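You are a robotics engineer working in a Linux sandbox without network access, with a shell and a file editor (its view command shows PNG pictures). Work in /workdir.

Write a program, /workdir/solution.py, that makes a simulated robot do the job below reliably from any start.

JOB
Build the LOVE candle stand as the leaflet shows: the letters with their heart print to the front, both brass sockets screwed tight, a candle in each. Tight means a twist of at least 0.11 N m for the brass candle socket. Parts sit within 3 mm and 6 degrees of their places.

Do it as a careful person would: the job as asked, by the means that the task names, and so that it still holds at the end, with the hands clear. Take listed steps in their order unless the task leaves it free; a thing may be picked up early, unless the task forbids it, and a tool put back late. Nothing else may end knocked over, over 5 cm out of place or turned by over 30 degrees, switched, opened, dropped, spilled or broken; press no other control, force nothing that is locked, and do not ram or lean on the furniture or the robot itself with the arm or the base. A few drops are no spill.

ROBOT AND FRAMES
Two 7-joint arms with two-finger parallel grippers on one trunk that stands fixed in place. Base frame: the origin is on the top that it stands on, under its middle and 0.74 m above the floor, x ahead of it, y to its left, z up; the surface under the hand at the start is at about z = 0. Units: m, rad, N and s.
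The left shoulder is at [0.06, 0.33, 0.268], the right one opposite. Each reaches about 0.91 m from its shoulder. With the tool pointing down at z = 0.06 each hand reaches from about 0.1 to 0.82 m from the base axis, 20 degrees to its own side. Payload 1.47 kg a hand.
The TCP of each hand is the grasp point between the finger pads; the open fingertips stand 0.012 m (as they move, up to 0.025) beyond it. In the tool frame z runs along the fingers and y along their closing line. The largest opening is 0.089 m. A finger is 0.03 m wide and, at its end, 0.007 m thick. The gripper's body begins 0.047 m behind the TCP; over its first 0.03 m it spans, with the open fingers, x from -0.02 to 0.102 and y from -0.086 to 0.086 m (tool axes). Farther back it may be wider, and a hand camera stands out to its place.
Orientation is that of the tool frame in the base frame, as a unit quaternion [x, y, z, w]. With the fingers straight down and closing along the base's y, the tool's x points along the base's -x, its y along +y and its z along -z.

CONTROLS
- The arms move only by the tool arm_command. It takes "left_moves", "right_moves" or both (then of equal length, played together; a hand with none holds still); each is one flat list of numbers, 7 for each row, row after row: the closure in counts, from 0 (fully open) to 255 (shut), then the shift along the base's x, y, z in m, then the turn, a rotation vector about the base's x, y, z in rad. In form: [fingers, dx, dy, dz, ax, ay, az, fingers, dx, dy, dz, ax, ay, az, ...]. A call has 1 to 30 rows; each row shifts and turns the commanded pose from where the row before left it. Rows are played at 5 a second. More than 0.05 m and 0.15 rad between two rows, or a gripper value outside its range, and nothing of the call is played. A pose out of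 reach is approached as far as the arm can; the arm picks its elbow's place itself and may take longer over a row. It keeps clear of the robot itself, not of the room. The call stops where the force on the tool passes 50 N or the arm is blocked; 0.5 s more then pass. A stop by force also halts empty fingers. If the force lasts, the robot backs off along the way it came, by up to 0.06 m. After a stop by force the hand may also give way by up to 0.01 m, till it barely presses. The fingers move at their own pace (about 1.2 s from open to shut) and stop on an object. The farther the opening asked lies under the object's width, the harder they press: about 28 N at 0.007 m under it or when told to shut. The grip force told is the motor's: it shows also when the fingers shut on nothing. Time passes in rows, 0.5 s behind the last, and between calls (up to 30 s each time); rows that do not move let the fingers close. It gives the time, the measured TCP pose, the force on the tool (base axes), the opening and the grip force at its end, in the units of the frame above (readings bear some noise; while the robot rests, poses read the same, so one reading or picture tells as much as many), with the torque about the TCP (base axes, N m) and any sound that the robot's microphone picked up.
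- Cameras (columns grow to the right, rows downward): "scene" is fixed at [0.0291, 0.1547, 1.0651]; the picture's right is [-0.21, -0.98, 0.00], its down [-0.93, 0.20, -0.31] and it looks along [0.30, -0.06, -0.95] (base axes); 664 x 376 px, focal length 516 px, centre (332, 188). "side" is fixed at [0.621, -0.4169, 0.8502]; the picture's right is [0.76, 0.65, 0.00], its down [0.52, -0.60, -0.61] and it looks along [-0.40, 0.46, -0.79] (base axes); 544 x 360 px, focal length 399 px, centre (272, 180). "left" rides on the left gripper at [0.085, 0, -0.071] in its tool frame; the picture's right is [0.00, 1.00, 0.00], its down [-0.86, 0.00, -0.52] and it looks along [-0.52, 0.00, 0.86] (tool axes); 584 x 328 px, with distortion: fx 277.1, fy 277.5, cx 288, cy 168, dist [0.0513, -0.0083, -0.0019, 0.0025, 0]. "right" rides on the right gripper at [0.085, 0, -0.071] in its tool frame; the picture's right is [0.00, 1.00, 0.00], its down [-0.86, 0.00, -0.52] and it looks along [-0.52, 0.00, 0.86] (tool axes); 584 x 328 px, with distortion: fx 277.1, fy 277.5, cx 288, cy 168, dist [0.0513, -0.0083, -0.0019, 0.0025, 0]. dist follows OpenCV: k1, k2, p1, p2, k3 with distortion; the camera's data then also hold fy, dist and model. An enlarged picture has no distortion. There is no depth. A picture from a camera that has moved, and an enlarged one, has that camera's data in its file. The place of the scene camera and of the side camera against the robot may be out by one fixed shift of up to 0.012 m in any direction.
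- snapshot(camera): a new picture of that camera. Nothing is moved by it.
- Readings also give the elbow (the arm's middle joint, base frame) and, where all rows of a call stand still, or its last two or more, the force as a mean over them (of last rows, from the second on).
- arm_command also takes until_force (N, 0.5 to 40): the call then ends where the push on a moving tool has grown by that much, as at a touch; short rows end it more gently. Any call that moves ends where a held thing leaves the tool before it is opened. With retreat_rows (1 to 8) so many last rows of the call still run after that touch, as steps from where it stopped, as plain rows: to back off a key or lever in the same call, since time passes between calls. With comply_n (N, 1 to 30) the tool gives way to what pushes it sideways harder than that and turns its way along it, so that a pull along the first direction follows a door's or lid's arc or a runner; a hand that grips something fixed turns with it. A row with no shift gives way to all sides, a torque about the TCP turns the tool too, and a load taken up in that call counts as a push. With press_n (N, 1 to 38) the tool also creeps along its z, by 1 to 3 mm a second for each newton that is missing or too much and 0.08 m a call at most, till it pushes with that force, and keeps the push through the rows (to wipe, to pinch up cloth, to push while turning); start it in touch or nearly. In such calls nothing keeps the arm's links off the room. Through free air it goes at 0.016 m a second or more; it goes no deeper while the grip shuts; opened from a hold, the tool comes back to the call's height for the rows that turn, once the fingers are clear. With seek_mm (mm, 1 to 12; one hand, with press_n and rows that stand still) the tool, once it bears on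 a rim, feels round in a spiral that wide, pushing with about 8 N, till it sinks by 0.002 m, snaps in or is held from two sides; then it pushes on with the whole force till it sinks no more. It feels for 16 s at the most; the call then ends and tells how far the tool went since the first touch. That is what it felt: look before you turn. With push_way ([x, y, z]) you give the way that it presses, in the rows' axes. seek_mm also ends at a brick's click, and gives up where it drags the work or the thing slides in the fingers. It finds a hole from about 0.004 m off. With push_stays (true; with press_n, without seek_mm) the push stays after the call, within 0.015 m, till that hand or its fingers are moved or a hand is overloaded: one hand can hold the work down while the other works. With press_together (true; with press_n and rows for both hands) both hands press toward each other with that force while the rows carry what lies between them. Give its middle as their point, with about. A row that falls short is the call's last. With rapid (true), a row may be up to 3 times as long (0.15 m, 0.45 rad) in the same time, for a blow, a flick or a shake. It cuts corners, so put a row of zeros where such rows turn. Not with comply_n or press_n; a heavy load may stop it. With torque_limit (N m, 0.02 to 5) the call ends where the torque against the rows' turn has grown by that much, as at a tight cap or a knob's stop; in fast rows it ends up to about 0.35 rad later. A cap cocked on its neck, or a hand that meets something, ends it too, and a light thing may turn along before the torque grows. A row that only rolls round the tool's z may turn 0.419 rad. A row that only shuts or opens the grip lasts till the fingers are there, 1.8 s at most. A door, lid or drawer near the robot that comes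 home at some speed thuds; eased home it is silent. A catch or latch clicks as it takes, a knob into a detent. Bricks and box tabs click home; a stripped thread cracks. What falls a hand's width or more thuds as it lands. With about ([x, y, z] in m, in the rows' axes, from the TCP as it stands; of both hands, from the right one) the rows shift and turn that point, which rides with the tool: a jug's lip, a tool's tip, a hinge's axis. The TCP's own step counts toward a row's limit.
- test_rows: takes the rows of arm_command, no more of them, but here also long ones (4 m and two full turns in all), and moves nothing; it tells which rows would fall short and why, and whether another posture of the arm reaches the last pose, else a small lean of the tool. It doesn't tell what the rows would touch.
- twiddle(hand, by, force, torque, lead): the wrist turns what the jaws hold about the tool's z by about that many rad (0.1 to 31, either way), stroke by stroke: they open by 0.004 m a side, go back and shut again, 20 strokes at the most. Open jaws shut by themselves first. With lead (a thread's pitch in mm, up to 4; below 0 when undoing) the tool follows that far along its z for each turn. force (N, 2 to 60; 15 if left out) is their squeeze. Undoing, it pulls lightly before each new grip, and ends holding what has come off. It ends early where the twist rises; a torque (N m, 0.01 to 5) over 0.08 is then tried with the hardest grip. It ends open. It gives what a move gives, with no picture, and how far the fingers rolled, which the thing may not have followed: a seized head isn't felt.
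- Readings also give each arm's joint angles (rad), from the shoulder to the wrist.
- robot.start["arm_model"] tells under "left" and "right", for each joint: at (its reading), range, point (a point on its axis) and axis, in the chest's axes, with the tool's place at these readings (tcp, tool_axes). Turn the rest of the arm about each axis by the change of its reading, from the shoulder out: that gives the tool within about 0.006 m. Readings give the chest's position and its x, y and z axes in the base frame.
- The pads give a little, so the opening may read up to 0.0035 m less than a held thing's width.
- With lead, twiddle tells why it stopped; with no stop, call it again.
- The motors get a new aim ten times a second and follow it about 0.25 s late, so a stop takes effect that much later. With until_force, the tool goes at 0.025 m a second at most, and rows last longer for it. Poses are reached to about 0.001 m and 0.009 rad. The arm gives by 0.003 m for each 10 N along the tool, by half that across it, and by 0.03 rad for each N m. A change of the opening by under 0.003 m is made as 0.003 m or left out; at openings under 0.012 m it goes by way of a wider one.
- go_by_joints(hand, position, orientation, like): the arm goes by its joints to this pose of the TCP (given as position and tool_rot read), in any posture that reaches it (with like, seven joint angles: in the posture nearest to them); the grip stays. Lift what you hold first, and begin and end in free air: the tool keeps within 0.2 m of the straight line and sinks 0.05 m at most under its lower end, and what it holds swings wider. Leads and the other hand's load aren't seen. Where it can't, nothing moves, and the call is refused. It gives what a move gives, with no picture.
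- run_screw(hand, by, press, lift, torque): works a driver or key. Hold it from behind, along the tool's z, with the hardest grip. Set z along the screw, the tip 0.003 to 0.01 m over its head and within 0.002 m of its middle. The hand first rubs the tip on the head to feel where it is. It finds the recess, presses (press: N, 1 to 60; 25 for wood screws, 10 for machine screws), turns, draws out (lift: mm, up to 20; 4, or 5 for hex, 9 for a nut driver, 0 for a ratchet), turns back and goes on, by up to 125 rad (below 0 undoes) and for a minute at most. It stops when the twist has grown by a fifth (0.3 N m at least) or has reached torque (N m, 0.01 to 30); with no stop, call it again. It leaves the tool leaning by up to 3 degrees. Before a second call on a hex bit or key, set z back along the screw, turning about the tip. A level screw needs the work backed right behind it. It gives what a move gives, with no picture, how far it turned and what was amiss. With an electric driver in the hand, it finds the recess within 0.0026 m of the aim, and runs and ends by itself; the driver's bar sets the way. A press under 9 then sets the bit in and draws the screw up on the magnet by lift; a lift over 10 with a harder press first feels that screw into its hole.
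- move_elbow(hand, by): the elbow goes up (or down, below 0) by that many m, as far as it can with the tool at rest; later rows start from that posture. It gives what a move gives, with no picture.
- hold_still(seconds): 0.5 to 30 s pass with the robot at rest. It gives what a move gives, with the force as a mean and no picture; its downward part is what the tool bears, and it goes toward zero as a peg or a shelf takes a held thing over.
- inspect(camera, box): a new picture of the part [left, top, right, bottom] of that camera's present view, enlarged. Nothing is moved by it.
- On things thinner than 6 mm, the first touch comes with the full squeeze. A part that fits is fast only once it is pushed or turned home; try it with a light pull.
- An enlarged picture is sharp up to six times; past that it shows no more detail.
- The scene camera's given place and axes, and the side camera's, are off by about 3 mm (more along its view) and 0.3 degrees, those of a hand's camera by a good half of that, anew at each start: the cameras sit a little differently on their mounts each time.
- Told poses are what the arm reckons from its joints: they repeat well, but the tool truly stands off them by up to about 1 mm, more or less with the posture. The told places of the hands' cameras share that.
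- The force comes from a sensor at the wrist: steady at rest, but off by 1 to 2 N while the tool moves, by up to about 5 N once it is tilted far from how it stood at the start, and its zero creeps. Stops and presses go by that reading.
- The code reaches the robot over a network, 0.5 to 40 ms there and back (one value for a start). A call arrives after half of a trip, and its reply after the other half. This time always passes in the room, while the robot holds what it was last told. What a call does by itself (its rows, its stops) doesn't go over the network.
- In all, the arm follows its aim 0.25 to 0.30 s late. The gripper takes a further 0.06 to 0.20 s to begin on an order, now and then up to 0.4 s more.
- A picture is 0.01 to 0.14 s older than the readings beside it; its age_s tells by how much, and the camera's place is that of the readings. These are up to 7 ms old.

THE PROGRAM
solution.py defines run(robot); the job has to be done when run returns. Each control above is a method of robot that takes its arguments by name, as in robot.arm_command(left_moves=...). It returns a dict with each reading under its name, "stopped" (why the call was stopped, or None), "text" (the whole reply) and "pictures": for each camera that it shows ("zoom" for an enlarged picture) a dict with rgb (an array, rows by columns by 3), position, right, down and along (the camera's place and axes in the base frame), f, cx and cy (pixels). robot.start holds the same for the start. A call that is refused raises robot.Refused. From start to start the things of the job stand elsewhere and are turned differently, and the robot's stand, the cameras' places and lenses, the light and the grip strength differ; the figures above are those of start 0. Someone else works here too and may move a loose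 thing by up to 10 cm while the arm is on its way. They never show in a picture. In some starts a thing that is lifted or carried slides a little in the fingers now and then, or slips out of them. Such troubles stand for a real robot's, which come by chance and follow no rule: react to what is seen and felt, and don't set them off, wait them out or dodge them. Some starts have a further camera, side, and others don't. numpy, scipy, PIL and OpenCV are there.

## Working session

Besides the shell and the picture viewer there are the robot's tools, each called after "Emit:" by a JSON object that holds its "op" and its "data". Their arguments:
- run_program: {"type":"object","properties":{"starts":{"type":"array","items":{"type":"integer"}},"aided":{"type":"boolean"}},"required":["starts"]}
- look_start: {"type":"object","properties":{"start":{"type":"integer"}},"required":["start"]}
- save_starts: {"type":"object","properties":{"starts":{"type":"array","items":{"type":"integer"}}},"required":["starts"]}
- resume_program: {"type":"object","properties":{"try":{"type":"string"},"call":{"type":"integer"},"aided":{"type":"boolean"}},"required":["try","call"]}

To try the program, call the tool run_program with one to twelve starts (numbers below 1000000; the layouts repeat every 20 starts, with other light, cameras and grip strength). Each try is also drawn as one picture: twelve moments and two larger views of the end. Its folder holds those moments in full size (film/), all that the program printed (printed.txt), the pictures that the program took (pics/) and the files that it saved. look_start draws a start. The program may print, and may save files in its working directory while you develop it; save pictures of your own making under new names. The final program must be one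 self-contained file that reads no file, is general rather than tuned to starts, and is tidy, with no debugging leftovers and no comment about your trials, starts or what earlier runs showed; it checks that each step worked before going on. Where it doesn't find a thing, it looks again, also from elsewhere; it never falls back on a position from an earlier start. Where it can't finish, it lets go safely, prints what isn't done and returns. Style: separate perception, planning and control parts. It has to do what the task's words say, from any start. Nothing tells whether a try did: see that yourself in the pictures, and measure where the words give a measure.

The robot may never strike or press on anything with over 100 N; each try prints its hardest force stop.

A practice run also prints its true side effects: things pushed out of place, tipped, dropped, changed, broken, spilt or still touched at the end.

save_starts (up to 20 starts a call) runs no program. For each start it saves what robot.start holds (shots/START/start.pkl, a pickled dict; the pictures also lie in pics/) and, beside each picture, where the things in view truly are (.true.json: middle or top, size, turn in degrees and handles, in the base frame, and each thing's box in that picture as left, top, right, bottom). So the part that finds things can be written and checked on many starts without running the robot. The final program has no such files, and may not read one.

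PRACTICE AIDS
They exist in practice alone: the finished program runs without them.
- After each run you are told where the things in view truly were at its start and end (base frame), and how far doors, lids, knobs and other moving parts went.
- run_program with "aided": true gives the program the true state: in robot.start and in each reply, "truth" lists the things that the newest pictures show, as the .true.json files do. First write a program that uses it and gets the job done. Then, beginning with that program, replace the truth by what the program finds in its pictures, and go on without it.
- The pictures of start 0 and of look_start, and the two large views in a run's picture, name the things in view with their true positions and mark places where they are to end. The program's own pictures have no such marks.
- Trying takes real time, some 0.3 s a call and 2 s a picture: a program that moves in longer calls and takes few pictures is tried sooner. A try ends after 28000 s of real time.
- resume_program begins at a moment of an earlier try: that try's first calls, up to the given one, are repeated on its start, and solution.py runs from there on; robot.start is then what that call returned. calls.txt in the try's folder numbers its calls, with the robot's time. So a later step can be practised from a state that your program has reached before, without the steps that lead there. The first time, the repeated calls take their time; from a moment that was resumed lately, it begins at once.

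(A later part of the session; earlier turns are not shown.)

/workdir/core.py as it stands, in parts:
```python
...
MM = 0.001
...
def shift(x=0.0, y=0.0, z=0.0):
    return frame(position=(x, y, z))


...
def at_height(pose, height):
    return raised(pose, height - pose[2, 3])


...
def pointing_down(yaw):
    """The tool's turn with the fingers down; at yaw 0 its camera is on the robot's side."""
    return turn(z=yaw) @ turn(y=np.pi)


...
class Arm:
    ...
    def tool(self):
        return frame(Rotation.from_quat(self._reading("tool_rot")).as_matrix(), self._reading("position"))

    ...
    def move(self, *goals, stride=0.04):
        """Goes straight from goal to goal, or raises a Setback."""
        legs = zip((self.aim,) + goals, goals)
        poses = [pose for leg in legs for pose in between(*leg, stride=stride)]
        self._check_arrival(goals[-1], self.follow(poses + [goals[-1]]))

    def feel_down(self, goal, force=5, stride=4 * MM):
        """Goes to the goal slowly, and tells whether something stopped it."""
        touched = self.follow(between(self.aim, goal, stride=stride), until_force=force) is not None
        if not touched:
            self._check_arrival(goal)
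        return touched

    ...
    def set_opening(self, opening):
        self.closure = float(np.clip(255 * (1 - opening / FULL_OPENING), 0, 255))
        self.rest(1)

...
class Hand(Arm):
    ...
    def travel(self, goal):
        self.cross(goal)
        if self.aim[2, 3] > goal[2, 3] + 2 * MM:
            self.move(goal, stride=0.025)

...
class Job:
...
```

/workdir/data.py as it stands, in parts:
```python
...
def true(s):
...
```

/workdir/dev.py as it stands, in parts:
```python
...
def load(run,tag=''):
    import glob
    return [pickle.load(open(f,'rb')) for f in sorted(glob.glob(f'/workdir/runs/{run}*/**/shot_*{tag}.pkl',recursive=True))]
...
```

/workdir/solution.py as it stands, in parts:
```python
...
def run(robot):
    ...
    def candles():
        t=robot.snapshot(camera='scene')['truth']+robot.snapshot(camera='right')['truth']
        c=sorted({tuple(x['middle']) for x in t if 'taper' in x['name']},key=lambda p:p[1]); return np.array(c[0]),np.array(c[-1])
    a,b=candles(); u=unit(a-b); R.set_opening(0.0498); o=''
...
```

```bash
cd /workdir && cat src/g_control.py src/h_skills.py
```

```text
# =============================================================================
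# Control: one arm with its gripper and camera
# =============================================================================

class Setback(Exception):
    """A step did not go as planned. The place, if known, is where a part has gone astray."""

    def __init__(self, message, place=None):
        super().__init__(message)
        self.place = place


class Arm:
    """Moves one hand and takes its pictures. The readings are shared between both arms."""

    MAX_ROWS = 30

    def __init__(self, robot, readings, side):
        self.robot, self.readings, self.side = robot, readings, side
        chest = frame(np.array(readings["chest axes"]).T, readings["chest position"])
        self.kinematics = Kinematics(readings["arm_model"][side], chest)
        self.outward = self.kinematics.outward
        self.aim, self.closure, self.load, self.load_width = self.tool, 0.0, None, 0.0
        self.mount_error, self.calibrated = np.eye(4), False
        wide = View(readings["pictures"][side])
        self.mount, self.wide = inverse(self.tool) @ wide.told, wide

    def _reading(self, name):
        return np.array(self.readings[f"{self.side}_{name}"])

    @property
    def tool(self):
        return frame(Rotation.from_quat(self._reading("tool_rot")).as_matrix(), self._reading("position"))

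    @property
    def joints(self):
        return self._reading("joint angles")

    @property
    def elbow(self):
        return self._reading("elbow")

    @property
    def opening(self):
        return float(self._reading("width"))

    @property
    def force(self):
        return self._reading("ft_force")

    @property
    def twist(self):
        return self._reading("torque")[2]

    @property
    def held(self):
        """The load as a thing in the base frame."""
        return Thing(self.load.shape, self.tool @ self.load.pose)

    def _order(self, control, **arguments):
        """Calls one of the robot's moves, and tells why it stopped, if it did."""
        reply = control(**arguments)
        self.readings.update({k: v for k, v in reply.items() if k != "pictures"})
        if self.load and self.opening < self.load_width - 6 * MM:
            lost, self.load, self.aim = self.held, None, self.tool
            raise Setback(f"the {lost.shape.name} has slipped out of the fingers", lost.middle)
        return reply["stopped"]

    def _rows(self, start, poses):
        steps = [np.r_[self.closure, b[:3, 3] - a[:3, 3], rotvec(b @ inverse(a))]
                 for a, b in zip([start] + poses, poses)]
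        return {f"{self.side}_moves": np.concatenate(steps).tolist()}

    def follow(self, poses, **options):
        """Plays a row for each pose, and tells why it stopped, if it did.

        The joints settle a little off their aim, so the aim is only drawn toward the reading.
        """
        for k in range(0, len(poses), self.MAX_ROWS):
            part = poses[k:k + self.MAX_ROWS]
            if not self.kinematics.spares_wall(self.joints, part):
                raise Setback(f"the {self.side} elbow would come too near the wall")
            stopped = self._order(self.robot.arm_command, **self._rows(self.aim, part), **options)
            lag = inverse(part[-1]) @ self.tool
            if stopped or np.linalg.norm(lag[:3, 3]) > 2 * MM or np.linalg.norm(rotvec(lag)) > 0.03:
                self.aim = self.tool
            else:
                self.aim = midway(part[-1], self.tool, 0.3)
            if stopped:
                return stopped
        return None

    def _check_arrival(self, goal, stopped=None):
        miss = inverse(goal) @ self.tool
        if stopped or np.linalg.norm(miss[:3, 3]) > 5 * MM or np.linalg.norm(rotvec(miss)) > 0.05:
            raise Setback(f"the {self.side} hand did not get there: {stopped or 'out of reach'}")

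    def move(self, *goals, stride=0.04):
        """Goes straight from goal to goal, or raises a Setback."""
        legs = zip((self.aim,) + goals, goals)
        poses = [pose for leg in legs for pose in between(*leg, stride=stride)]
        self._check_arrival(goals[-1], self.follow(poses + [goals[-1]]))

    def feel_down(self, goal, force=5, stride=4 * MM):
        """Goes to the goal slowly, and tells whether something stopped it."""
        touched = self.follow(between(self.aim, goal, stride=stride), until_force=force) is not None
        if not touched:
            self._check_arrival(goal)
        return touched

    def rest(self, rows=2, **options):
        return self.follow([self.aim] * rows, **options)

    def set_opening(self, opening):
        self.closure = float(np.clip(255 * (1 - opening / FULL_OPENING), 0, 255))
        self.rest(1)

    def go_by_joints(self, goal, posture):
        """Goes to the goal in this posture, and tells whether the robot has found a way."""
        orientation = Rotation.from_matrix(goal[:3, :3]).as_quat()
        try:
            stopped = self._order(self.robot.go_by_joints, hand=self.side, position=goal[:3, 3].tolist(),
                                  orientation=orientation.tolist(), like=posture.tolist())
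        except self.robot.Refused:
            return False
        self.aim = self.tool
        if stopped:
            raise Setback(f"the {self.side} hand did not get there: {stopped}")
        return True

    def look(self, point=None, radius=None):
        """The hand camera's whole picture, or the part of it around a point, enlarged.

        The camera's told place shifts a little against the tool's; a load keeps its place before the camera.
        """
        if point is None:
            picture = self.robot.snapshot(camera=self.side)["pictures"][self.side]
        else:
            self.wide.pose = self.tool @ self.mount @ self.mount_error
            size = self.wide.size
            share = np.clip(2 * radius * self.wide.pixels_per_metre(point) / size[1], 0.2, 0.95)
            corner = np.clip(self.wide.project(point) - share * size / 2, 0, (1 - share) * size)
            box = [int(v) for v in np.r_[corner, corner + share * size]]
            picture = self.robot.inspect(camera=self.side, box=box)["pictures"]["zoom"]
        view = View(picture, self.mount_error, [(make_hand(round(self.opening / MM), False), self.tool)])
        before, self.mount = self.mount, inverse(self.tool) @ view.told
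        if self.load:
            self.load.pose = self.mount @ inverse(before) @ self.load.pose
        return view


# =============================================================================
# Control: travelling, taking, putting in and screwing
# =============================================================================

TIGHT = 0.16
ON_TABLE = np.array([3 * MM, 3 * MM, 0, 0, 0, 0.03])
IN_FINGERS = np.array([0.5 * MM, 0.7 * MM, 0.7 * MM, 0.012, 0.008, 0.012])
SLID_IN_FINGERS = np.array([1.2 * MM, 0.7 * MM, 1.5 * MM, 0.012, 0.025, 0.012])
IN_SEAT = np.array([0.7 * MM, 0.7 * MM, 0.7 * MM, 0.02, 0.02, 0.02])
TRIAL_OFFSETS = MM * np.array([(0, 0), (0, 0), (1, 0), (-1, 0), (2, 0), (-2, 0), (0, 0.7), (0, -0.7), (3, 0), (-3, 0)])


class Hand(Arm):
    """An arm that works on the things of a scene."""

    def __init__(self, robot, readings, side, scene):
        super().__init__(robot, readings, side)
        self.scene, self.load_is_seated = scene, False

    def obstacles(self, without=()):
        """The things on the table, the robot's own columns, and the other arm where it waits."""
        (x, y, _), waiting = self.kinematics.shoulder, waiting_pose(self.scene, -self.outward)
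        own = [Thing(COLUMN, shift(*place)) for place in ((0, 0), (x, y), (x, -y))]
        own += [Thing(WAITING_ARM, placed(x, -y, 0, np.arctan2(waiting[1, 3] + y, waiting[0, 3] - x))),
                Thing(make_hand(round(FULL_OPENING / MM)), waiting)]
        return Obstacles(self.scene.things(without) + own, self.scene.far_corner())

    def cross(self, goal, lowest=0.0):
        """Goes up and across to over the goal: with a load low and straight, else by the joints."""
        def plan(planner):
            height = max(lowest, self.aim[2, 3], goal[2, 3], 0.22 * far)
            return planner(self.kinematics, obstacles, self.aim, self.joints, goal, height, self.opening, self.load)

        obstacles, far = self.obstacles(), self.load is None and gap(self.aim, goal) > 0.05
        by_joints = plan(swing) if self.load is None or plan(crossing).excess > 0.01 else None
        if by_joints and by_joints.leaving[2, 3] > self.aim[2, 3] + 2 * MM:
            self.move(by_joints.leaving)
        if not (by_joints and self.go_by_joints(by_joints.arriving, by_joints.posture)):
            self.move(*plan(crossing).poses)

    def travel(self, goal):
        self.cross(goal)
        if self.aim[2, 3] > goal[2, 3] + 2 * MM:
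            self.move(goal, stride=0.025)

    def wait_aside(self):
        goal = waiting_pose(self.scene, self.outward)
        if np.linalg.norm(goal[:3, 3] - self.aim[:3, 3]) > 0.03:
            self.travel(goal)

    def align(self, offset, goal):
        """Corrects the hand's level place and its turn till a frame that rides with the tool is over the goal."""
        for _ in range(4):
            pose = self.tool @ offset
            if gap(pose, goal) < 0.35 * MM and np.linalg.norm(rotvec(goal @ inverse(pose))) < 0.012:
                return
            self.aim = midway(self.tool, self.aim, 0.5)
            self.move(at_height(goal, pose[2, 3]) @ inverse(offset))

    def refit(self, thing, views, spread, least=0.5):
        """Updates a thing's pose from new views, if they show it about where it was."""
        blockers = self.scene.things([thing]) + ([self.held] if self.load else [])
        seen = track(views, thing, spread, 3 * spread, blockers, shift(*thing.pose[:3, 3]))
        if seen.support < least:
            raise Setback(f"the {thing.shape.name} is not where it was", thing.middle)
        thing.pose = seen.pose

    def refit_load(self, view=None):
        """Updates how the part sits in the fingers. Of a letter or candle this camera tells only the sideways place."""
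        shape = self.load.shape
        views = [view or self.look(self.held.middle, shape.radius + (0.025 if shape is SOCKET else 0.01))]
        held, blockers = self.held, [thing for thing in self.scene.things() if thing.shape not in BOARDS]
        if shape is not SOCKET:
            seen = fit(views, *held, IN_FINGERS * (0, 1, 0, 0.5, 0, 0.5), 1.5 * MM, blockers, self.tool)
        else:
            seen = fit(views, *held, IN_FINGERS, 2 * MM, blockers, self.tool)
            if seen.support < 0.8:
                slid = max((fit(views, SOCKET, raised(held.pose, -drop), SLID_IN_FINGERS, 2 * MM, blockers, self.tool)
                            for drop in np.arange(-3, 28, 2) * MM), key=lambda s: s.support)
                seen = slid if slid.support > seen.support + 0.1 else seen
            if seen.support < 0.4:
                raise Setback("the socket does not show in the fingers")
        self.load.pose = inverse(self.tool) @ seen.pose

    def grip(self, part, width):
        self.set_opening(0.0)
        if abs(self.opening - width) > 5 * MM:
            self.set_opening(width + JAW_ROOM)
            raise Setback(f"the fingers missed the {part.shape.name}", part.middle)
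        self.load, self.load_width = Thing(part.shape, inverse(self.tool) @ part.pose), self.opening

    def take(self, part, grasp):
        """Comes down around an upright part, looking at it again on the way, and grips it."""
        def tool_over(room):
            return at_height(part.pose @ grasp.tool, part.top + room)

        spread = ON_TABLE * (1, 1, 0, 0, 0, not part.shape.walls)
        self.set_opening(grasp.width + JAW_ROOM)
        self.cross(part.pose @ grasp.tool, part.top + 0.04)
        self.refit(part, [self.look(part.middle, part.shape.radius + 0.04)], spread)
        self.move(at_height(tool_over(0), self.aim[2, 3]), tool_over(0.04), stride=0.025)
        above = self.look(part.middle, 1.3 * part.shape.radius)
        self.refit(part, [above], spread)
        self.move(tool_over(0.04))
        if self.feel_down(part.pose @ grasp.tool):
            raise Setback(f"the fingers met something beside the {part.shape.name}", part.middle)
        self.refit(part, [above, self.look(part.middle, part.shape.radius)], spread / 4)
        self.align(np.eye(4), part.pose @ grasp.tool)
        self.grip(part, grasp.width)
        self.scene.loose.remove(part)
        self.refit_load()

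    def take_fallen(self, part, grasp):
        """Comes down around a part that lies as it has just been seen, and grips it."""
        tool = part.pose @ grasp.tool
        self.set_opening(grasp.width + JAW_ROOM)
        self.cross(tool, part.top + 0.05)
        self.move(at_height(tool, part.top + 0.05), stride=0.025)
        if self.feel_down(tool) and self.tool[2, 3] > tool[2, 3] + 4 * MM:
            raise Setback(f"the fingers met something beside the {part.shape.name}", part.middle)
        self.grip(part, grasp.width)
        self.scene.loose.remove(part)

    def lift(self):
        self.move(raised(self.aim, 0.025), stride=6 * MM)

    def set_down(self, target):
        """Brings the load to a pose on the table, lowers it till it bears, and lets go."""
        tool = target @ inverse(self.load.pose)
        self.cross(tool, tool[2, 3] + 0.04)
        if not self.feel_down(raised(tool, 0.01)):
            self.feel_down(raised(tool, -0.01), force=3, stride=1.5 * MM)
        return self.let_go()

    def carry_to(self, seat, turned):
        """Brings the load to just over its seat; a round part is turned as given."""
        def tool_at(height):
            return raised(self.scene.seat_pose(seat) @ turned, height) @ inverse(self.load.pose)

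        obstacles = self.obstacles()
        height = next((h for h in np.arange(seat.entry + 0.04, 0.15, 0.01)
                       if obstacles.clearance([tool_at(h)], self.opening, self.load) > 0.02), 0.15)
        self.cross(tool_at(0), tool_at(height)[2, 3])
        self.refit_load()
        self.refit(self.scene.stand, [self.look()], ON_TABLE, 0.6)
        self.move(at_height(tool_at(height), self.aim[2, 3]), tool_at(height), stride=0.02)
        if self.feel_down(tool_at(seat.entry + 6 * MM)):
            self.move(raised(self.tool, seat.entry + 6 * MM), stride=5 * MM)

    def lower(self, seat, turned, offset):
        """Lowers the load, offset along the tool's x and y, till it bears. Gives its height over the seat then."""
        goal = shift(*self.tool[:2, :2] @ offset) @ self.scene.seat_pose(seat) @ turned
        self.align(self.load.pose, goal)
        if not self.feel_down(raised(self.aim, goal[2, 3] - 8 * MM - self.held.pose[2, 3]), stride=1.5 * MM):
            raise Setback(f"the {seat.name} meets nothing where its seat should be")
        return self.held.pose[2, 3] - goal[2, 3]

    def gauge(self, seat, turned):
        """Sets the load on the rim of its seat, which tells how far it has slid down in the fingers."""
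        slide = self.lower(seat, turned, (0, 13 * MM)) - seat.entry
        self.load.pose = inverse(self.tool) @ raised(self.held.pose, -slide)
        self.move(raised(self.tool, 6 * MM), stride=5 * MM)

    def put_in(self, seat, turned):
        """Lines the load up with its seat and lowers it; a socket only as far as its thread."""
        bottom = THREAD_LENGTH if seat.shape is SOCKET else 0.0
        for trial, offset in enumerate(TRIAL_OFFSETS):
            view = self.look(self.scene.seat_pose(seat)[:3, 3], 0.055)
            self.refit_load(None if seat.shape is CANDLE else view)
            self.refit(self.scene.stand, [view], ON_TABLE / 5)
            if self.lower(seat, turned, offset) < bottom + 1.5 * MM:
                self.load_is_seated = True
                return
            self.move(raised(self.tool, seat.entry + 4 * MM), stride=5 * MM)
            if seat.shape is not SOCKET and trial % 3 == 0:
                self.gauge(seat, turned)
        raise Setback(f"the {seat.name} does not go in")

    def release(self, room=0.8 * JAW_ROOM):
        part, self.load = self.held, None
        self.set_opening(self.opening + room)
        return part

    def let_go(self):
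        """Opens the fingers and draws them off the part."""
        part, self.load_is_seated = self.release(), False
        self.move(raised(self.aim, max(0.02, part.top + 0.04 - self.aim[2, 3])), stride=0.01)
        return part

    def check_seat(self, seat):
        """Looks down at a seat whose part has just been let go."""
        part = Thing(seat.shape, self.scene.seat_pose(seat))
        self.refit(part, [self.look(part.middle, part.shape.radius)], IN_SEAT)
        if not self.scene.is_in(seat, part):
            raise Setback(f"the {seat.name} does not sit in its seat", part.middle)

    def roll(self, angle, axis, way=(0, 0, 0), **options):
        """Turns the hand about an upright axis through a pose, and shifts it meanwhile."""
        count = int(abs(angle) / (0.27 if np.pi - tilt_of(self.aim) < 0.025 else 0.14)) + 1
        about = shift(*axis[:3, 3])
        return self.follow([shift(*t * np.array(way)) @ about @ turn(z=t * angle) @ inverse(about) @ self.aim
                            for t in np.arange(1, count + 1) / count], **options)

    def steady_twist(self):
        readings = []
        for _ in range(3):
            self.rest(1)
            readings.append(self.twist)
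        return np.mean(readings)

    def follow_stand(self, seat, socket):
        """Finds the stand again by the socket on it: it creeps while that is turned."""
        stand, view = self.scene.stand, self.look(socket.middle, 0.06)
        socket.pose = shift(*socket.pose[:3, 3])
        self.refit(socket, [view], np.array([1.5 * MM, 1.5 * MM, 0.5 * MM, 0, 0, 0]))
        stand.pose = shift(*(socket.pose - self.scene.seat_pose(seat))[:2, 3]) @ stand.pose
        stand.pose = fit([view], STAND, stand.pose, (0.3 * MM, 0.3 * MM, 0, 0, 0, 0.03), 2 * MM,
                         [socket] + self.scene.things([stand]), shift(*socket.pose[:3, 3])).pose

    def regrip(self, seat, heading):
        """Opens, turns back to the heading, centres the hand on the socket and grips again."""
        socket = self.release(12 * MM)
        self.roll((heading - heading_of(self.aim) + 0.5) % (2 * np.pi) - 0.5, socket.pose)
        self.follow_stand(seat, socket)
        tool = placed(*socket.pose[:3, 3], heading) @ SOCKET_GRASP.tool
        self.move(tool)
        self.align(np.eye(4), tool)
        self.grip(socket, SOCKET_GRASP.width)

    def tighten(self, idle):
        """Turns on in small steps while reading the twist, and tells whether it is tight."""
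        twists = []
        for _ in range(12):
            self.roll(-0.035, self.held.pose)
            twists.append(self.steady_twist() - idle)
            if len(twists) > 1 and np.mean(twists[-2:]) >= TIGHT:
                return True
        return False

    def screw(self, seat, heading, arc):
        """Turns the socket that stands on its thread, stroke by stroke, till it is tight."""
        stroke, home, self.load_is_seated = arc - 0.3, self.held.pose, True
        for _ in range(int((THREAD_LENGTH / THREAD_PITCH + 3) * 2 * np.pi / stroke)):
            idle = self.steady_twist()
            way = np.r_[np.clip((home - self.held.pose)[:2, 3], -2 * MM, 2 * MM), -THREAD_PITCH * stroke / (2 * np.pi)]
            if self.roll(-stroke, self.held.pose, way, torque_limit=0.1) and self.tighten(idle):
                break
            self.regrip(seat, heading)
        else:
            raise Setback(f"the {seat.name} does not get tight")
        socket = self.let_go()
        self.follow_stand(seat, socket)
        if socket.pose[2, 3] > STAND_TOP + 2 * MM:
            raise Setback(f"the {seat.name} has stuck on its thread")

    def withdraw(self):
        """Ends with empty fingers, high over the table. A part that is not in its seat is stood on a free spot."""
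        self.aim = self.tool
        if self.load and self.load_is_seated:
            self.let_go()
        self.load_is_seated = False
        if self.aim[2, 3] < 0.2:
            up = at_height(self.aim, 0.2)
            upright = self.kinematics.spares_wall(self.joints, between(self.aim, up))
            self.move(up if upright else shift(x=0.2 - self.aim[2, 3]) @ up, stride=0.02)
        if self.load:
            obstacles, grasp = self.obstacles(), Grasp(inverse(self.load.pose), self.opening, 0.0)
            spots = free_spots(self.scene, self.kinematics, obstacles)
            for attitude in (np.eye(4), self.held.pose):
                cost, target = handiest(self.kinematics, obstacles, on_spots(self.load.shape, attitude, spots), grasp)
                if np.isfinite(cost):
                    return self.set_down(target)
            return self.set_down(grounded(*self.held))
        return None
```

```bash
cd /workdir && cat src/i_survey.py src/j_job.py; cat tracer.py; cat edit.py; ls shots/5/pics; head -c 900 shots/5/pics/000_scene.true.json
```

```text
# =============================================================================
# The job: looking about
# =============================================================================

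TABLE = ((0.10, 0.62), (-0.62, 0.64))
BEHIND = ((0.40, 0.90), (-0.50, 0.50))


class Surveyor:
    """Takes the hands' cameras about the table, and keeps the scene up to date."""

    def __init__(self, robot, hands, scene):
        self.robot, self.hands, self.scene = robot, hands, scene

    def hands_for(self, point):
        """Both hands, first the one on whose side of the stand the point lies."""
        return sorted(self.hands, key=lambda hand: hand.outward * (self.scene.stand.pose[1, 3] - point[1]))

    def make_room_for(self, hand):
        for other in self.hands:
            if other is not hand:
                other.wait_aside()

    def tour(self, hand, point, sides):
        """Takes the hand from one viewpoint on a point to the next."""
        self.make_room_for(hand)
        hand.set_opening(FULL_OPENING)
        for tool in viewpoints(hand.kinematics, hand.mount, hand.obstacles(), point, 0.3, sides):
            hand.travel(tool)
            yield tool

    def overview(self):
        """Pictures of the whole table, two by each hand."""
        views = []
        for hand in self.hands:
            hand.set_opening(FULL_OPENING)
            hand.wait_aside()
            views.append(hand.look())
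        for hand in self.hands:
            hand.travel(shift(0.45, 0.1 * hand.outward, 0.30) @ pointing_down(np.pi + 0.5 * hand.outward))
            views.append(hand.look())
            hand.wait_aside()
        return views

    def find_fixtures(self):
        scene, views = self.scene, self.overview()
        stands = identify(views, [STAND], lambda shape: [shift(z=STAND_TOP)], TABLE, [], 0.3)
        if not stands:
            raise Setback("the stand is not to be seen")
        if scene.stand and abs(wrap(yaw_of(stands[0].pose) - yaw_of(scene.stand.pose))) > np.pi / 2:
            stands[0].pose = stands[0].pose @ turn(z=np.pi)
        scene.stand = stands[0]
        scene.fixtures = identify(views, BOARDS, lambda shape: [shift(z=BOARD_TOP)], TABLE, stands, 0.35)
        above = View(self.robot.snapshot(camera="scene")["pictures"]["scene"])
        scene.fixtures += identify(views + [above], [LEAFLET], lambda shape: [np.eye(4)], BEHIND, [], 0.35)
        left = self.hands[0].kinematics
        left.elbow_room = max(left.elbow_room, scene.far_corner()[1] - 0.13)

    def calibrate_camera(self, hand):
        """Turns the hand over the stand to learn how its camera sits, and just how the stand lies."""
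        self.make_room_for(hand)
        stand, views = self.scene.stand, []
        over = shift(*stand.pose[:2, 3], 0.16)
        for side in (-1.6, -0.55, 0.55, 1.6):
            hand.travel(over @ pointing_down(hand.kinematics.bearing(over) + np.pi + side))
            views.append(hand.look())
        error, seen = max((calibrate(views, stand.pose @ turn(z=yaw)) for yaw in (0, np.pi)),
                          key=lambda result: result[1].support)
        if seen.support < 0.8:
            raise Setback("the stand does not show clearly")
        hand.mount_error, hand.calibrated, stand.pose = error, True, seen.pose

    @staticmethod
    def look_closer(hand, seen, views, spread, blockers):
        """Fits a thing again, with an enlarged picture of it added to the views."""
        close = hand.look(seen.middle, 1.3 * seen.shape.radius)
        seen = fit(views + [close], *seen, spread, 2 * MM, blockers, shift(*seen.middle))
        return max(seen, Sighting(*seen, [close], blockers), key=lambda s: s.support)

    def review_seats(self):
        """Looks at the stand from two sides, and notes which parts are in their seats."""
        scene, stand, views = self.scene, self.scene.stand, []
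        hand = max(self.hands, key=lambda h: h.outward * (stand.pose[1, 3] - 0.05))
        square = wrap(2 * (yaw_of(stand.pose) + np.pi / 2 - hand.kinematics.bearing(stand.pose))) / 2
        sides = square + np.array([-0.4, 0.4, 0.0, -0.8, 0.8])
        for _ in itertools.islice(self.tour(hand, stand.middle + 0.04 * UP, sides), 2):
            views += [hand.look(carry(stand.pose, (x, 0, 0.04)), 0.1) for x in (-0.09, 0.09)]
        hand.refit(stand, views, ON_TABLE)
        before, scene.filled = scene.filled, []
        for seat in before + [seat for seat in SEATS if seat not in before][:1]:
            blockers = [stand] + [Thing(other.shape, scene.seat_pose(other)) for other in before if other is not seat]
            guesses = [raised(scene.seat_pose(seat), rise) for rise in (0, 2 * MM, THREAD_LENGTH)]
            seen = max((fit(views, seat.shape, guess, IN_SEAT, 2 * MM, blockers)
                        for guess in guesses[:3 if seat.shape is SOCKET else 1]), key=lambda s: s.support)
            if 0.3 < seen.support < 0.65:
                seen = self.look_closer(hand, seen, views, IN_SEAT, blockers)
            if seen.support < (0.45 if seat in before else 0.55) or not scene.is_in(seat, seen):
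                continue
            if seat.shape is SOCKET and seat not in before:
                scene.loose.append(Thing(SOCKET, shift(*seen.pose[:3, 3])))
            elif seat.shape.name in "OV" and print_faces_front(views, *seen, blockers) is False:
                scene.loose.append(Thing(seat.shape, scene.seat_pose(seat) @ turn(z=np.pi)))
            else:
                scene.filled.append(seat)

    def examine(self, point, reach, shapes, fallen=False, most_views=5):
        """Looks at a place from several sides for missing parts of these shapes: upright ones, or fallen ones too."""
        def rests_of(shape):
            return upright_rests(shape) + (fallen_rests(shape) if fallen else [])

        scene, hand, views = self.scene, self.hands_for(point)[0], []
        area, rocking = tuple((c - reach, c + reach) for c in point[:2]), 0.15 * fallen
        for _ in itertools.islice(self.tour(hand, point, (-0.7, 0.7, 0.0, 1.6, -1.6)), most_views):
            views.append(hand.look(point, 1.3 * reach))
            wanted = [shape for shape in scene.missing() if shape in shapes] * (len(views) > 1)
            for part in identify(views, wanted, rests_of, area, scene.things(), 0.4, rocking):
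                if fallen or part.support < 0.7:
                    spread = (2 * MM, 2 * MM, 0.02 * rocking, 0.3 * rocking, 0.3 * rocking, 0.05)
                    part = self.look_closer(hand, part, views, spread, scene.things())
                if part.support > 0.6:
                    self.admit(part, views)
            if not any(shape in shapes for shape in scene.missing()):
                return

    def admit(self, part, views):
        """Adds a part to the scene; an upright O or V only once its printed side is known."""
        if tilt_of(part.pose) < 0.05:
            part.pose = placed(*part.pose[:3, 3], yaw_of(part.pose))
            front = part.shape.name not in "OV" or print_faces_front(views, *part, self.scene.things())
            if front is None:
                return
            part.pose = part.pose @ turn(z=0 if front else np.pi)
        self.scene.loose.append(part)

    def sweep(self, shape, place):
        """Searches the table for a part, in ever wider circles about the place where it went astray."""
        scene = self.scene
        ys = [thing.middle[1] for thing in scene.boards() + [scene.stand]]
        grid = itertools.product(np.arange(0.16, 0.56, 0.13), np.arange(min(ys) - 0.15, max(ys) + 0.2, 0.15), [0.02])
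        for point in [np.r_[place[:2], 0.02]] + sorted(map(np.array, grid), key=lambda p: np.linalg.norm(p - place)):
            if shape in scene.missing():
                self.examine(point, 0.1, [shape], fallen=True, most_views=3)

    def survey(self, place):
        """Finds everything anew. The place is where a part has last gone astray, if any has."""
        scene = self.scene
        self.find_fixtures()
        scene.loose = []
        if all(hand.calibrated for hand in self.hands):
            self.review_seats()
        for hand in self.hands:
            if not hand.calibrated:
                self.calibrate_camera(hand)
        for board in scene.boards():
            shapes = list(LETTERS.values()) if board.shape is LETTER_BOARD else [SOCKET, CANDLE]
            if any(shape in shapes for shape in scene.missing()):
                self.examine(board.middle + 0.04 * UP, 0.11, shapes)
        for shape in dict.fromkeys(scene.missing()):
            self.sweep(shape, scene.stand.middle if place is None else place)


# =============================================================================
# The job: building the stand
# =============================================================================

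class Job:
    ROUNDS = 14

    def __init__(self, robot):
        readings, self.scene = dict(robot.start), Scene()
        self.hands = [Hand(robot, readings, side, self.scene) for side in ("left", "right")]
        self.surveyor, self.refused = Surveyor(robot, self.hands, self.scene), robot.Refused
        self.attempts = collections.Counter()

    def stand_up(self, part):
        """Brings a fallen part upright, or a step nearer to that, and looks how it has come to rest."""
        def plan_by(hand):
            obstacles = hand.obstacles([part])
            spots = free_spots(self.scene, hand.kinematics, obstacles)
            return plan_righting(hand.kinematics, obstacles, part, spots), hand

        plan, hand = min(map(plan_by, self.surveyor.hands_for(part.middle)), key=lambda option: option[0].cost)
        if plan.grasp is None:
            raise Setback(f"the fallen {part.shape.name} is out of reach", part.middle)
        self.surveyor.make_room_for(hand)
        part.pose = plan.source
        hand.take_fallen(part, plan.grasp)
        hand.lift()
        part = hand.set_down(plan.target)
        hand.withdraw()
        self.surveyor.sweep(part.shape, part.middle)

    def stand_up_fallen(self):
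        for _ in range(8):
            fallen = [part for part in self.scene.loose if tilt_of(part.pose) > 0.05]
            if not fallen:
                return
            self.stand_up(fallen[0])
        raise Setback(f"the {fallen[0].shape.name} does not stay upright")

    def plan_for(self, seat, part):
        """The transfer of an upright part to the seat, the hand for it and, for a socket, the arc to turn it in."""
        goal, options = self.scene.seat_pose(seat), []
        for hand in self.surveyor.hands_for(part.middle):
            obstacles, targets, arc = hand.obstacles([part]), alike(seat.shape, goal), None
            if seat.shape is SOCKET:
                arc = screwing_arc(hand.kinematics, obstacles, (goal @ SOCKET_GRASP.tool)[:3, 3])
                targets = [placed(*goal[:3, 3], arc[0])] if arc else []
            plan = plan_transfer(hand.kinematics, obstacles, part, targets, upright_grasps(seat.shape))
            reaching_over = len(options) * (0.5 + 3 * hand.kinematics.by_wall)
            plan = plan._replace(cost=plan.cost + reaching_over + self.attempts[seat, hand])
            options.append((plan, hand, part, arc))
            if plan.cost < 1.0:
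                break
        return min(options, key=lambda option: option[0].cost)

    def fill(self, seat):
        scene = self.scene
        parts = [part for part in scene.loose if part.shape is seat.shape]
        started = [part for part in parts if seat.shape is SOCKET and scene.is_in(seat, part)]
        if not parts:
            raise Setback(f"the {seat.name} is not to be seen")
        plan, hand, part, arc = min((self.plan_for(seat, part) for part in started or parts), key=lambda p: p[0].cost)
        if plan.grasp is None:
            raise Setback(f"the {seat.name} is out of reach", part.middle)
        self.attempts[seat, hand] += 1
        self.surveyor.make_room_for(hand)
        part.pose = at_height(plan.target, part.pose[2, 3]) if started else plan.source
        turned = inverse(scene.seat_pose(seat)) @ plan.target
        hand.take(part, plan.grasp)
        if not started:
            hand.lift()
            hand.carry_to(seat, turned)
            hand.put_in(seat, turned)
        if arc:
            hand.screw(seat, *arc)
        else:
            hand.let_go()
            hand.check_seat(seat)
        scene.filled.append(seat)

    def undone(self):
        return [seat for seat in SEATS if seat not in self.scene.filled]

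    def build(self):
        """Works through the seats in rounds. After a setback it frees its hands and looks at everything anew."""
        place, setbacks = None, collections.Counter()
        for _ in range(self.ROUNDS):
            try:
                for hand in self.hands:
                    part = hand.withdraw()
                    place = place if part is None else part.middle
                self.surveyor.survey(place)
                self.stand_up_fallen()
                for seat in self.undone():
                    self.fill(seat)
                self.surveyor.review_seats()
                if not self.undone():
                    return
            except (Setback, self.refused) as setback:
                print(f"Setback: {setback}.")
                place = place if getattr(setback, "place", None) is None else setback.place
                setbacks[str(setback), len(self.undone())] += 1
                if max(setbacks.values()) == 4:
                    return

    def finish(self):
        """Leaves both hands empty and clear of the things, and reports."""
        for step in [hand.withdraw for hand in self.hands] + [hand.wait_aside for hand in self.hands]:
            try:
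                step()
            except (Setback, self.refused) as setback:
                print(f"Setback: {setback}.")
        print("Not done: " + ", ".join(seat.name for seat in self.undone()) if self.undone() else "Done.")


def run(robot):
    job = Job(robot)
    try:
        job.build()
    finally:
        job.finish()
"""dev-only tracing: wraps the core with logs and overlay pictures"""
import core, pickle, traceback, time, os
from dev import *
LOG=[]; N=[0]; VIEWS={}
def log(*a): print(*a,flush=True)
def short(T): return f'({T[0,3]*1e3:.1f} {T[1,3]*1e3:.1f} {T[2,3]*1e3:.1f} y{np.degrees(yaw_of(T)):.1f} t{np.degrees(tilt_of(T)):.1f})'
def pack(v):
    k=id(v)
    if k not in VIEWS: VIEWS[k]=(v,len(VIEWS))
    return VIEWS[k][1]
def dump():
    vs=[dict(jpg=cv2.imencode('.png',v.rgb)[1],told=v.told,pose=v.pose,focal=v.focal,centre=v.centre,dist=v.distortion,hand=[(getattr(v,'op',89),b[1]) for b in map(tuple,v.blockers)]) for v,_ in VIEWS.values()]
    pickle.dump((vs,LOG),open('trace.pkl','wb'))
_look=core.Arm.look
class Spy:
    def __init__(s,r): s.r=r; s.truth=None; s.start=r.start; s.Refused=r.Refused
    def __getattr__(s,n):
        f=getattr(s.r,n)
        def g(**k):
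            x=f(**k)
            if n in('snapshot','inspect'): s.truth=x.get('truth')
            return x
        return g
SEEN={}
def truth_log(h):
    for t in h.robot.truth or []:
        c=np.array(t.get('middle',t.get('centre',[0,0,0])),float); n=t['name']
        if h.load and np.linalg.norm(c-h.held.middle)<0.04 and ('socket' in n)==(h.load.shape is SOCKET) and 'stand' not in n and 'board' not in n:
            log('    true in hand',n[-8:],(carry(inverse(h.tool),c)*1e3).round(1),'est',(carry(h.load.pose,h.load.shape.middle)*1e3).round(1),{k:v for k,v in t.items() if k in('size',) or 'turn' in k or 'tilt' in k})
def look(self,*a):
    v=_look(self,*a); truth_log(self); v.op=round(self.opening/MM); pack(v); return v
core.Arm.look=look
DEPTH=[0]
_fit=core.fit
def fit_(views,shape,guess,spread,reach=3*MM,blockers=(),pivot=None):
    r=_fit(views,shape,guess,spread,reach,blockers,pivot)
    if not DEPTH[0]:
        P=guess if pivot is None else pivot; d=inverse(P)@r.pose@inverse(guess)@P
        LOG.append(dict(kind='fit',views=[pack(v) for v in views],shape=shape.name,guess=guess,pose=r.pose,support=r.support,spread=spread,reach=reach,pivot=pivot,blockers=[(s.name,p) for s,p in blockers]))
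        log(f'   fit#{len(LOG)-1} {shape.name} s{r.support:.2f} {short(r.pose)} d',(d[:3,3]*1e3).round(1),np.degrees(rotvec(d)).round(1))
    return r
core.fit=fit_
_search=core.search
def search_(views,shape,rests,area,blockers=(),**k):
    DEPTH[0]+=1; t=time.time()
    try: r=_search(views,shape,rests,area,blockers,**k)
    finally: DEPTH[0]-=1
    LOG.append(dict(kind='search',views=[pack(v) for v in views],shape=shape.name,rests=rests,area=area,kw=k,pose=r[0].pose if r else None,all=[(x.pose,x.support) for x in r],blockers=[(s.name,p) for s,p in blockers]))
    log(f'   search#{len(LOG)-1} {shape.name} {time.time()-t:.0f}s',*[f's{x.support:.2f}{short(x.pose)}' for x in r[:3]])
    return r
core.search=search_
_cal=core.calibrate
def cal(*a,**k):
    r=_cal(*a,**k); log(f'   cal s{r[1].support:.2f}',short(r[1].pose),(r[0][:3,3]*1e3).round(1),rotvec(r[0]).round(4)); return r
core.calibrate=cal
def wrapm(cls,name):
    f=getattr(cls,name)
    def g(self,*a,**k):
        h=self if isinstance(self,core.Arm) else self.hands[0]
        try: r=f(self,*a,**k)
        except core.Setback as e:
            if not getattr(e,'said',0): log('!! SETBACK in',name,e); e.said=1
            raise
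        if isinstance(self,core.Arm):
            log(f' {name} t{h.readings["time_s"]:.0f} {h.side[0]} tool({h.tool[0,3]*1e3:.1f} {h.tool[1,3]*1e3:.1f} {h.tool[2,3]*1e3:.1f} h{np.degrees(heading_of(h.tool)):.0f}) w{h.opening*1e3:.1f} ey{h.elbow[1]:.2f} j4 {h.joints[3]:.2f}',('load'+short(h.held.pose)) if h.load else '',r if isinstance(r,(bool,float,str)) else '')
        else: log(f'== {name} t{h.readings["time_s"]:.0f}',getattr(a[0],'name','') if a else '')
        return r
    setattr(cls,name,g)
_order=core.Arm._order
ELB=[0,0]
def order(self,control,**k):
    def c(**k):
        reply=control(**k); self.readings['truth']=reply.get('truth')
        for l in reply['text'].split('\n'):
            if not (l.startswith(('left_','right_','chest','time_s','truth','head pan','stops so far','hardest press')) or 'allow a turn' in l or 'as much as was asked' in l or 'amount asked' in l or not l.strip()): log('!! |' if 'leant' in l or 'blocked' in l else '    |',l[:230])
        ELB[0]=max(ELB[0],reply['left_elbow'][1]-HANDS['left'].kinematics.elbow_room) if 'left' in HANDS else 0
        if 'like' in k:
            d=np.abs(np.array(reply[self.side+'_joint angles'])-k['like']).max()
            if d>0.15: log('!! posture off',self.side,np.round(k['like'],2),reply[self.side+'_joint angles'])
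        if self.side+'_moves' in k and 'like' not in k:
            K=self.kinematics; q=np.array(reply[self.side+'_joint angles']); rows=np.reshape(k[self.side+'_moves'],(-1,7)); T=self.aim; P=[]
            for r in rows: T=frame((turn(*r[4:])@T)[:3,:3],T[:3,3]+r[1:4]); P.append(T)
            if not reply['stopped']:
                p=K.trace(self.joints,P)[-1]; d=np.linalg.norm(K.forward(p)[1]-K.forward(q)[1])
                if d>0.05: log('!! elbow repicked',self.side,self.joints.round(2),'pred',p.round(2),'got',q.round(2),K.forward(p)[1].round(2),K.forward(q)[1].round(2))
        return reply
    HANDS[self.side]=self
    return _order(self,c,**k)
HANDS={}
core.Arm._order=order
for n in ('take','take_fallen','set_down','lift','carry_to','put_in','lower','gauge','screw','let_go','check_seat','feel_down','steady_twist','go_by_joints','withdraw'): wrapm(core.Hand,n)
for n in ('fill','stand_up'): wrapm(core.Job,n)
for n in ('survey','review_seats','examine','sweep'): wrapm(core.Surveyor,n)
_swing=core.swing
def swing_(*a):
    r=_swing(*a)
    if r is None or a[-1] is not None: log('!! swing', 'none' if r is None else 'with load',a[0].outward,a[2][:3,3].round(2),a[3].round(2),'->',a[4][:3,3].round(2),a[0].posture(a[4])[0].round(2))
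    return r
core.swing=swing_
def run(robot):
    try: core.run(Spy(robot))
    except Exception: log(traceback.format_exc())
    dump(); log('max left elbow over room %.3f'%ELB[0],'t',HANDS['left'].readings['time_s']); 
    for _ in range(0): log('.')
def sub(f,a,b,n=1):
    f='/workdir/src/'+f if '/' not in f else f
    s=open(f).read(); assert s.count(a)>=1,(f,a); assert n==0 or s.count(a)==1,(f,'many',a); open(f,'w').write(s.replace(a,b))
000_left.json
000_left.png
000_left.true.json
000_right.json
000_right.png
000_right.true.json
000_scene.json
000_scene.png
000_scene.true.json
000_side.json
000_side.png
000_side.true.json
{"time_s": 0.0, "things": [{"name": "letter stand", "centre": [0.307, 0.039, 0.017], "size": [0.34, 0.08, 0.034], "yaw": -73.0, "tilt": 0, "foot_top_z": [0.0, 0.034], "box": [233, 198, 407, 245]}, {"name": "block letter l", "centre": [0.397, 0.298, 0.045], "size": [0.048, 0.012, 0.083], "yaw": -108.0, "tilt": 0, "foot_top_z": [0.004, 0.087], "box": [194, 130, 223, 161]}, {"name": "block letter o", "centre": [0.292, 0.332, 0.045], "size": [0.051, 0.012, 0.083], "yaw": -108.0, "tilt": 1, "foot_top_z": [0.003, 0.087], "box": [160, 173, 190, 201]}, {"name": "block letter v", "centre": [0.428, 0.393, 0.045], "size": [0.052, 0.012, 0.083], "yaw": -108.0, "tilt": 0, "foot_top_z": [0.004, 0.087], "box": [155, 106, 182, 136]}, {"name": "block letter e", "centre": [0.323, 0.427, 0.045], "size": [0.048, 0.012, 0.083], "yaw": -108.0, "tilt": 0, "foot_top_z": [0.004, 0.087], "box": [120, 146, 153, 17
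```

```bash
cd /workdir && cp -r src src_w5 && sed -i "s/x\['middle'\]/x['centre']/" solution.py && python -c "
import json
for t in json.load(open('shots/5/pics/000_scene.true.json'))['things']: print(t['name'],t['centre'],t['size'],t['foot_top_z'])"
```

```text
letter stand [0.307, 0.039, 0.017] [0.34, 0.08, 0.034] [0.0, 0.034]
block letter l [0.397, 0.298, 0.045] [0.048, 0.012, 0.083] [0.004, 0.087]
block letter o [0.292, 0.332, 0.045] [0.051, 0.012, 0.083] [0.003, 0.087]
block letter v [0.428, 0.393, 0.045] [0.052, 0.012, 0.083] [0.004, 0.087]
block letter e [0.323, 0.427, 0.045] [0.048, 0.012, 0.083] [0.004, 0.087]
battery taper candle [0.439, -0.231, 0.063] [0.021, 0.021, 0.119] [0.003, 0.122]
battery taper candle [0.428, -0.321, 0.063] [0.021, 0.021, 0.119] [0.003, 0.122]
brass candle socket [0.353, -0.208, 0.032] [0.03, 0.03, 0.034] [0.015, 0.049]
brass candle socket [0.333, -0.309, 0.032] [0.03, 0.03, 0.034] [0.015, 0.049]
leaflet [0.625, 0.11, 0.133] [0.42, 0.193, 0.265] [0.0, 0.265]
candle board [0.384, -0.27, 0.008] [0.18, 0.18, 0.015] [0.0, 0.015]
letter board [0.36, 0.363, 0.008] [0.2, 0.2, 0.015] [0.0, 0.015]
```

Emit:
{"op": "run_program", "data": {"starts": [5], "aided": true}}

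```text
start 5: the program crashed; ended at 80 s after 44 calls; force stops 0; side effects: none; picture: runs/023_start5/film.png
truly, at the start (base frame, m): letter stand middle [0.307, 0.039, 0.017], turned -73.0 degrees; block letter l middle [0.397, 0.298, 0.045], turned -108.0 degrees; block letter o middle [0.292, 0.332, 0.045], turned -108.0 degrees; block letter v middle [0.428, 0.393, 0.045], turned -108.0 degrees; block letter e middle [0.323, 0.427, 0.045], turned -108.0 degrees; battery taper candle middle [0.439, -0.231, 0.063], turned -97.0 degrees; battery taper candle middle [0.428, -0.321, 0.063], turned -97.0 degrees; brass candle socket middle [0.353, -0.208, 0.032], turned 136.0 degrees; brass candle socket middle [0.333, -0.309, 0.032], turned -97.0 degrees; leaflet middle [0.625, 0.11, 0.133], turned -90.0 degrees; candle board middle [0.384, -0.27, 0.008], turned -97.0 degrees; letter board middle [0.36, 0.363, 0.008], turned -108.0 degrees
truly, at the end (base frame, m): letter stand middle [0.307, 0.039, 0.017], turned -73.0 degrees; block letter l middle [0.397, 0.298, 0.045], turned -108.0 degrees; block letter o middle [0.292, 0.332, 0.045], turned -108.0 degrees; block letter v middle [0.428, 0.393, 0.045], turned -108.0 degrees; block letter e middle [0.323, 0.427, 0.045], turned -108.0 degrees; battery taper candle middle [0.439, -0.231, 0.063], turned -97.0 degrees; battery taper candle middle [0.428, -0.321, 0.063], turned -97.0 degrees; brass candle socket middle [0.353, -0.208, 0.032], turned 136.0 degrees; brass candle socket middle [0.333, -0.309, 0.032], turned -97.0 degrees; candle board middle [0.384, -0.27, 0.008], turned -97.0 degrees; leaflet middle [0.625, 0.11, 0.133], turned -90.0 degrees; letter board middle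 [0.36, 0.363, 0.008], turned -108.0 degrees
Traceback (most recent call last):
  File "solution.py", line 18, in run
    R.move(T)
    ~~~~~~^^^
  File "/workdir/core.py", line 1223, in move
    self._check_arrival(goals[-1], self.follow(poses + [goals[-1]]))
    ~~~~~~~~~~~~~~~~~~~^^^^^^^^^^^^^^^^^^^^^^^^^^^^^^^^^^^^^^^^^^^^^
  File "/workdir/core.py", line 1217, in _check_arrival
    raise Setback(f"the {self.side} hand did not get there: {stopped or 'out of reach'}")
core.Setback: the right hand did not get there: out of reach
```

```bash
cd /workdir && cat > solution.py <<'EOF'
import sys; sys.path.insert(0,'/workdir')
from core import *
def run(robot):
    job=Job(robot); L,R=job.hands
    def candle():
        t=robot.snapshot(camera='scene')['truth']+robot.snapshot(camera='right')['truth']
        return np.array(sorted({tuple(x['centre']) for x in t if 'taper' in x['name']},key=lambda p:p[1])[0])
    b=candle(); R.set_opening(0.0498)
    R.travel(shift(b[0]+0.1,b[1],0.2)@pointing_down(0))
    for y in (0,0.02,0.03,0.04,0.05,0.06,0.07,0.08):
        o=f'y{y*1e3:2.0f}:'
        for x in (0.135,0.12,0.10,0.085,0.07,0.055,0.045,0.035,-0.035,-0.045):
            T=shift(b[0]+x,b[1]-y,0.16)@pointing_down(0)
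            R.move(T); R.move(at_height(T,0.095))
            t=R.feel_down(at_height(T,0.042),force=2.5,stride=3*MM)
            o+=f' {x*1e3:.0f}:'+(f'{122-R.tool[2,3]*1e3:.0f}' if t else '--')
            R.move(at_height(R.aim,0.16))
        b2=candle(); print(o+f' moved {np.linalg.norm(b2-b)*1e3:.0f}'); b=b2
EOF
```

```text
(no output)
```

Emit:
{"op": "run_program", "data": {"starts": [5], "aided": true}}

```text
start 5: the program ran to its end; ended at 616 s after 341 calls; force stops 0; side effects: none; picture: runs/024_start5/film.png
truly, at the start (base frame, m): letter stand middle [0.307, 0.039, 0.017], turned -73.0 degrees; block letter l middle [0.397, 0.298, 0.045], turned -108.0 degrees; block letter o middle [0.292, 0.332, 0.045], turned -108.0 degrees; block letter v middle [0.428, 0.393, 0.045], turned -108.0 degrees; block letter e middle [0.323, 0.427, 0.045], turned -108.0 degrees; battery taper candle middle [0.439, -0.231, 0.063], turned -97.0 degrees; battery taper candle middle [0.428, -0.321, 0.063], turned -97.0 degrees; brass candle socket middle [0.353, -0.208, 0.032], turned 136.0 degrees; brass candle socket middle [0.333, -0.309, 0.032], turned -97.0 degrees; leaflet middle [0.625, 0.11, 0.133], turned -90.0 degrees; candle board middle [0.384, -0.27, 0.008], turned -97.0 degrees; letter board middle [0.36, 0.363, 0.008], turned -108.0 degrees
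truly, at the end (base frame, m): letter stand middle [0.307, 0.039, 0.017], turned -73.0 degrees; block letter l middle [0.397, 0.298, 0.045], turned -108.0 degrees; block letter o middle [0.292, 0.332, 0.045], turned -108.0 degrees; block letter v middle [0.428, 0.393, 0.045], turned -108.0 degrees; block letter e middle [0.323, 0.427, 0.045], turned -108.0 degrees; battery taper candle middle [0.439, -0.231, 0.063], turned -97.0 degrees; battery taper candle middle [0.428, -0.321, 0.063], turned -97.0 degrees; brass candle socket middle [0.353, -0.208, 0.032], turned 136.0 degrees; brass candle socket middle [0.333, -0.309, 0.032], turned -97.0 degrees; candle board middle [0.384, -0.27, 0.008], turned -97.0 degrees; leaflet middle [0.625, 0.11, 0.133], turned -90.0 degrees; letter board middle [0.36, 0.363, 0.008], turned -108.0 degrees
y 0: 135:-- 120:-- 100:-- 85:71 70:-- 55:-- 45:-- 35:66 -35:-- -45:-- moved 0
y20: 135:-- 120:-- 100:-- 85:-- 70:-- 55:-- 45:-- 35:66 -35:-- -45:-- moved 0
y30: 135:-- 120:-- 100:-- 85:-- 70:-- 55:-- 45:-- 35:66 -35:-- -45:-- moved 0
y40: 135:-- 120:-- 100:-- 85:-- 70:-- 55:-- 45:-- 35:66 -35:-- -45:-- moved 0
y50: 135:-- 120:-- 100:-- 85:-- 70:-- 55:-- 45:-- 35:-- -35:-- -45:-- moved 0
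y60: 135:-- 120:-- 100:-- 85:-- 70:-- 55:-- 45:-- 35:-- -35:-- -45:-- moved 0
y70: 135:-- 120:-- 100:-- 85:-- 70:-- 55:-- 45:-- 35:-- -35:-- -45:-- moved 0
y80: 135:-- 120:-- 100:-- 85:-- 70:-- 55:-- 45:-- 35:-- -35:-- -45:-- moved 0
```

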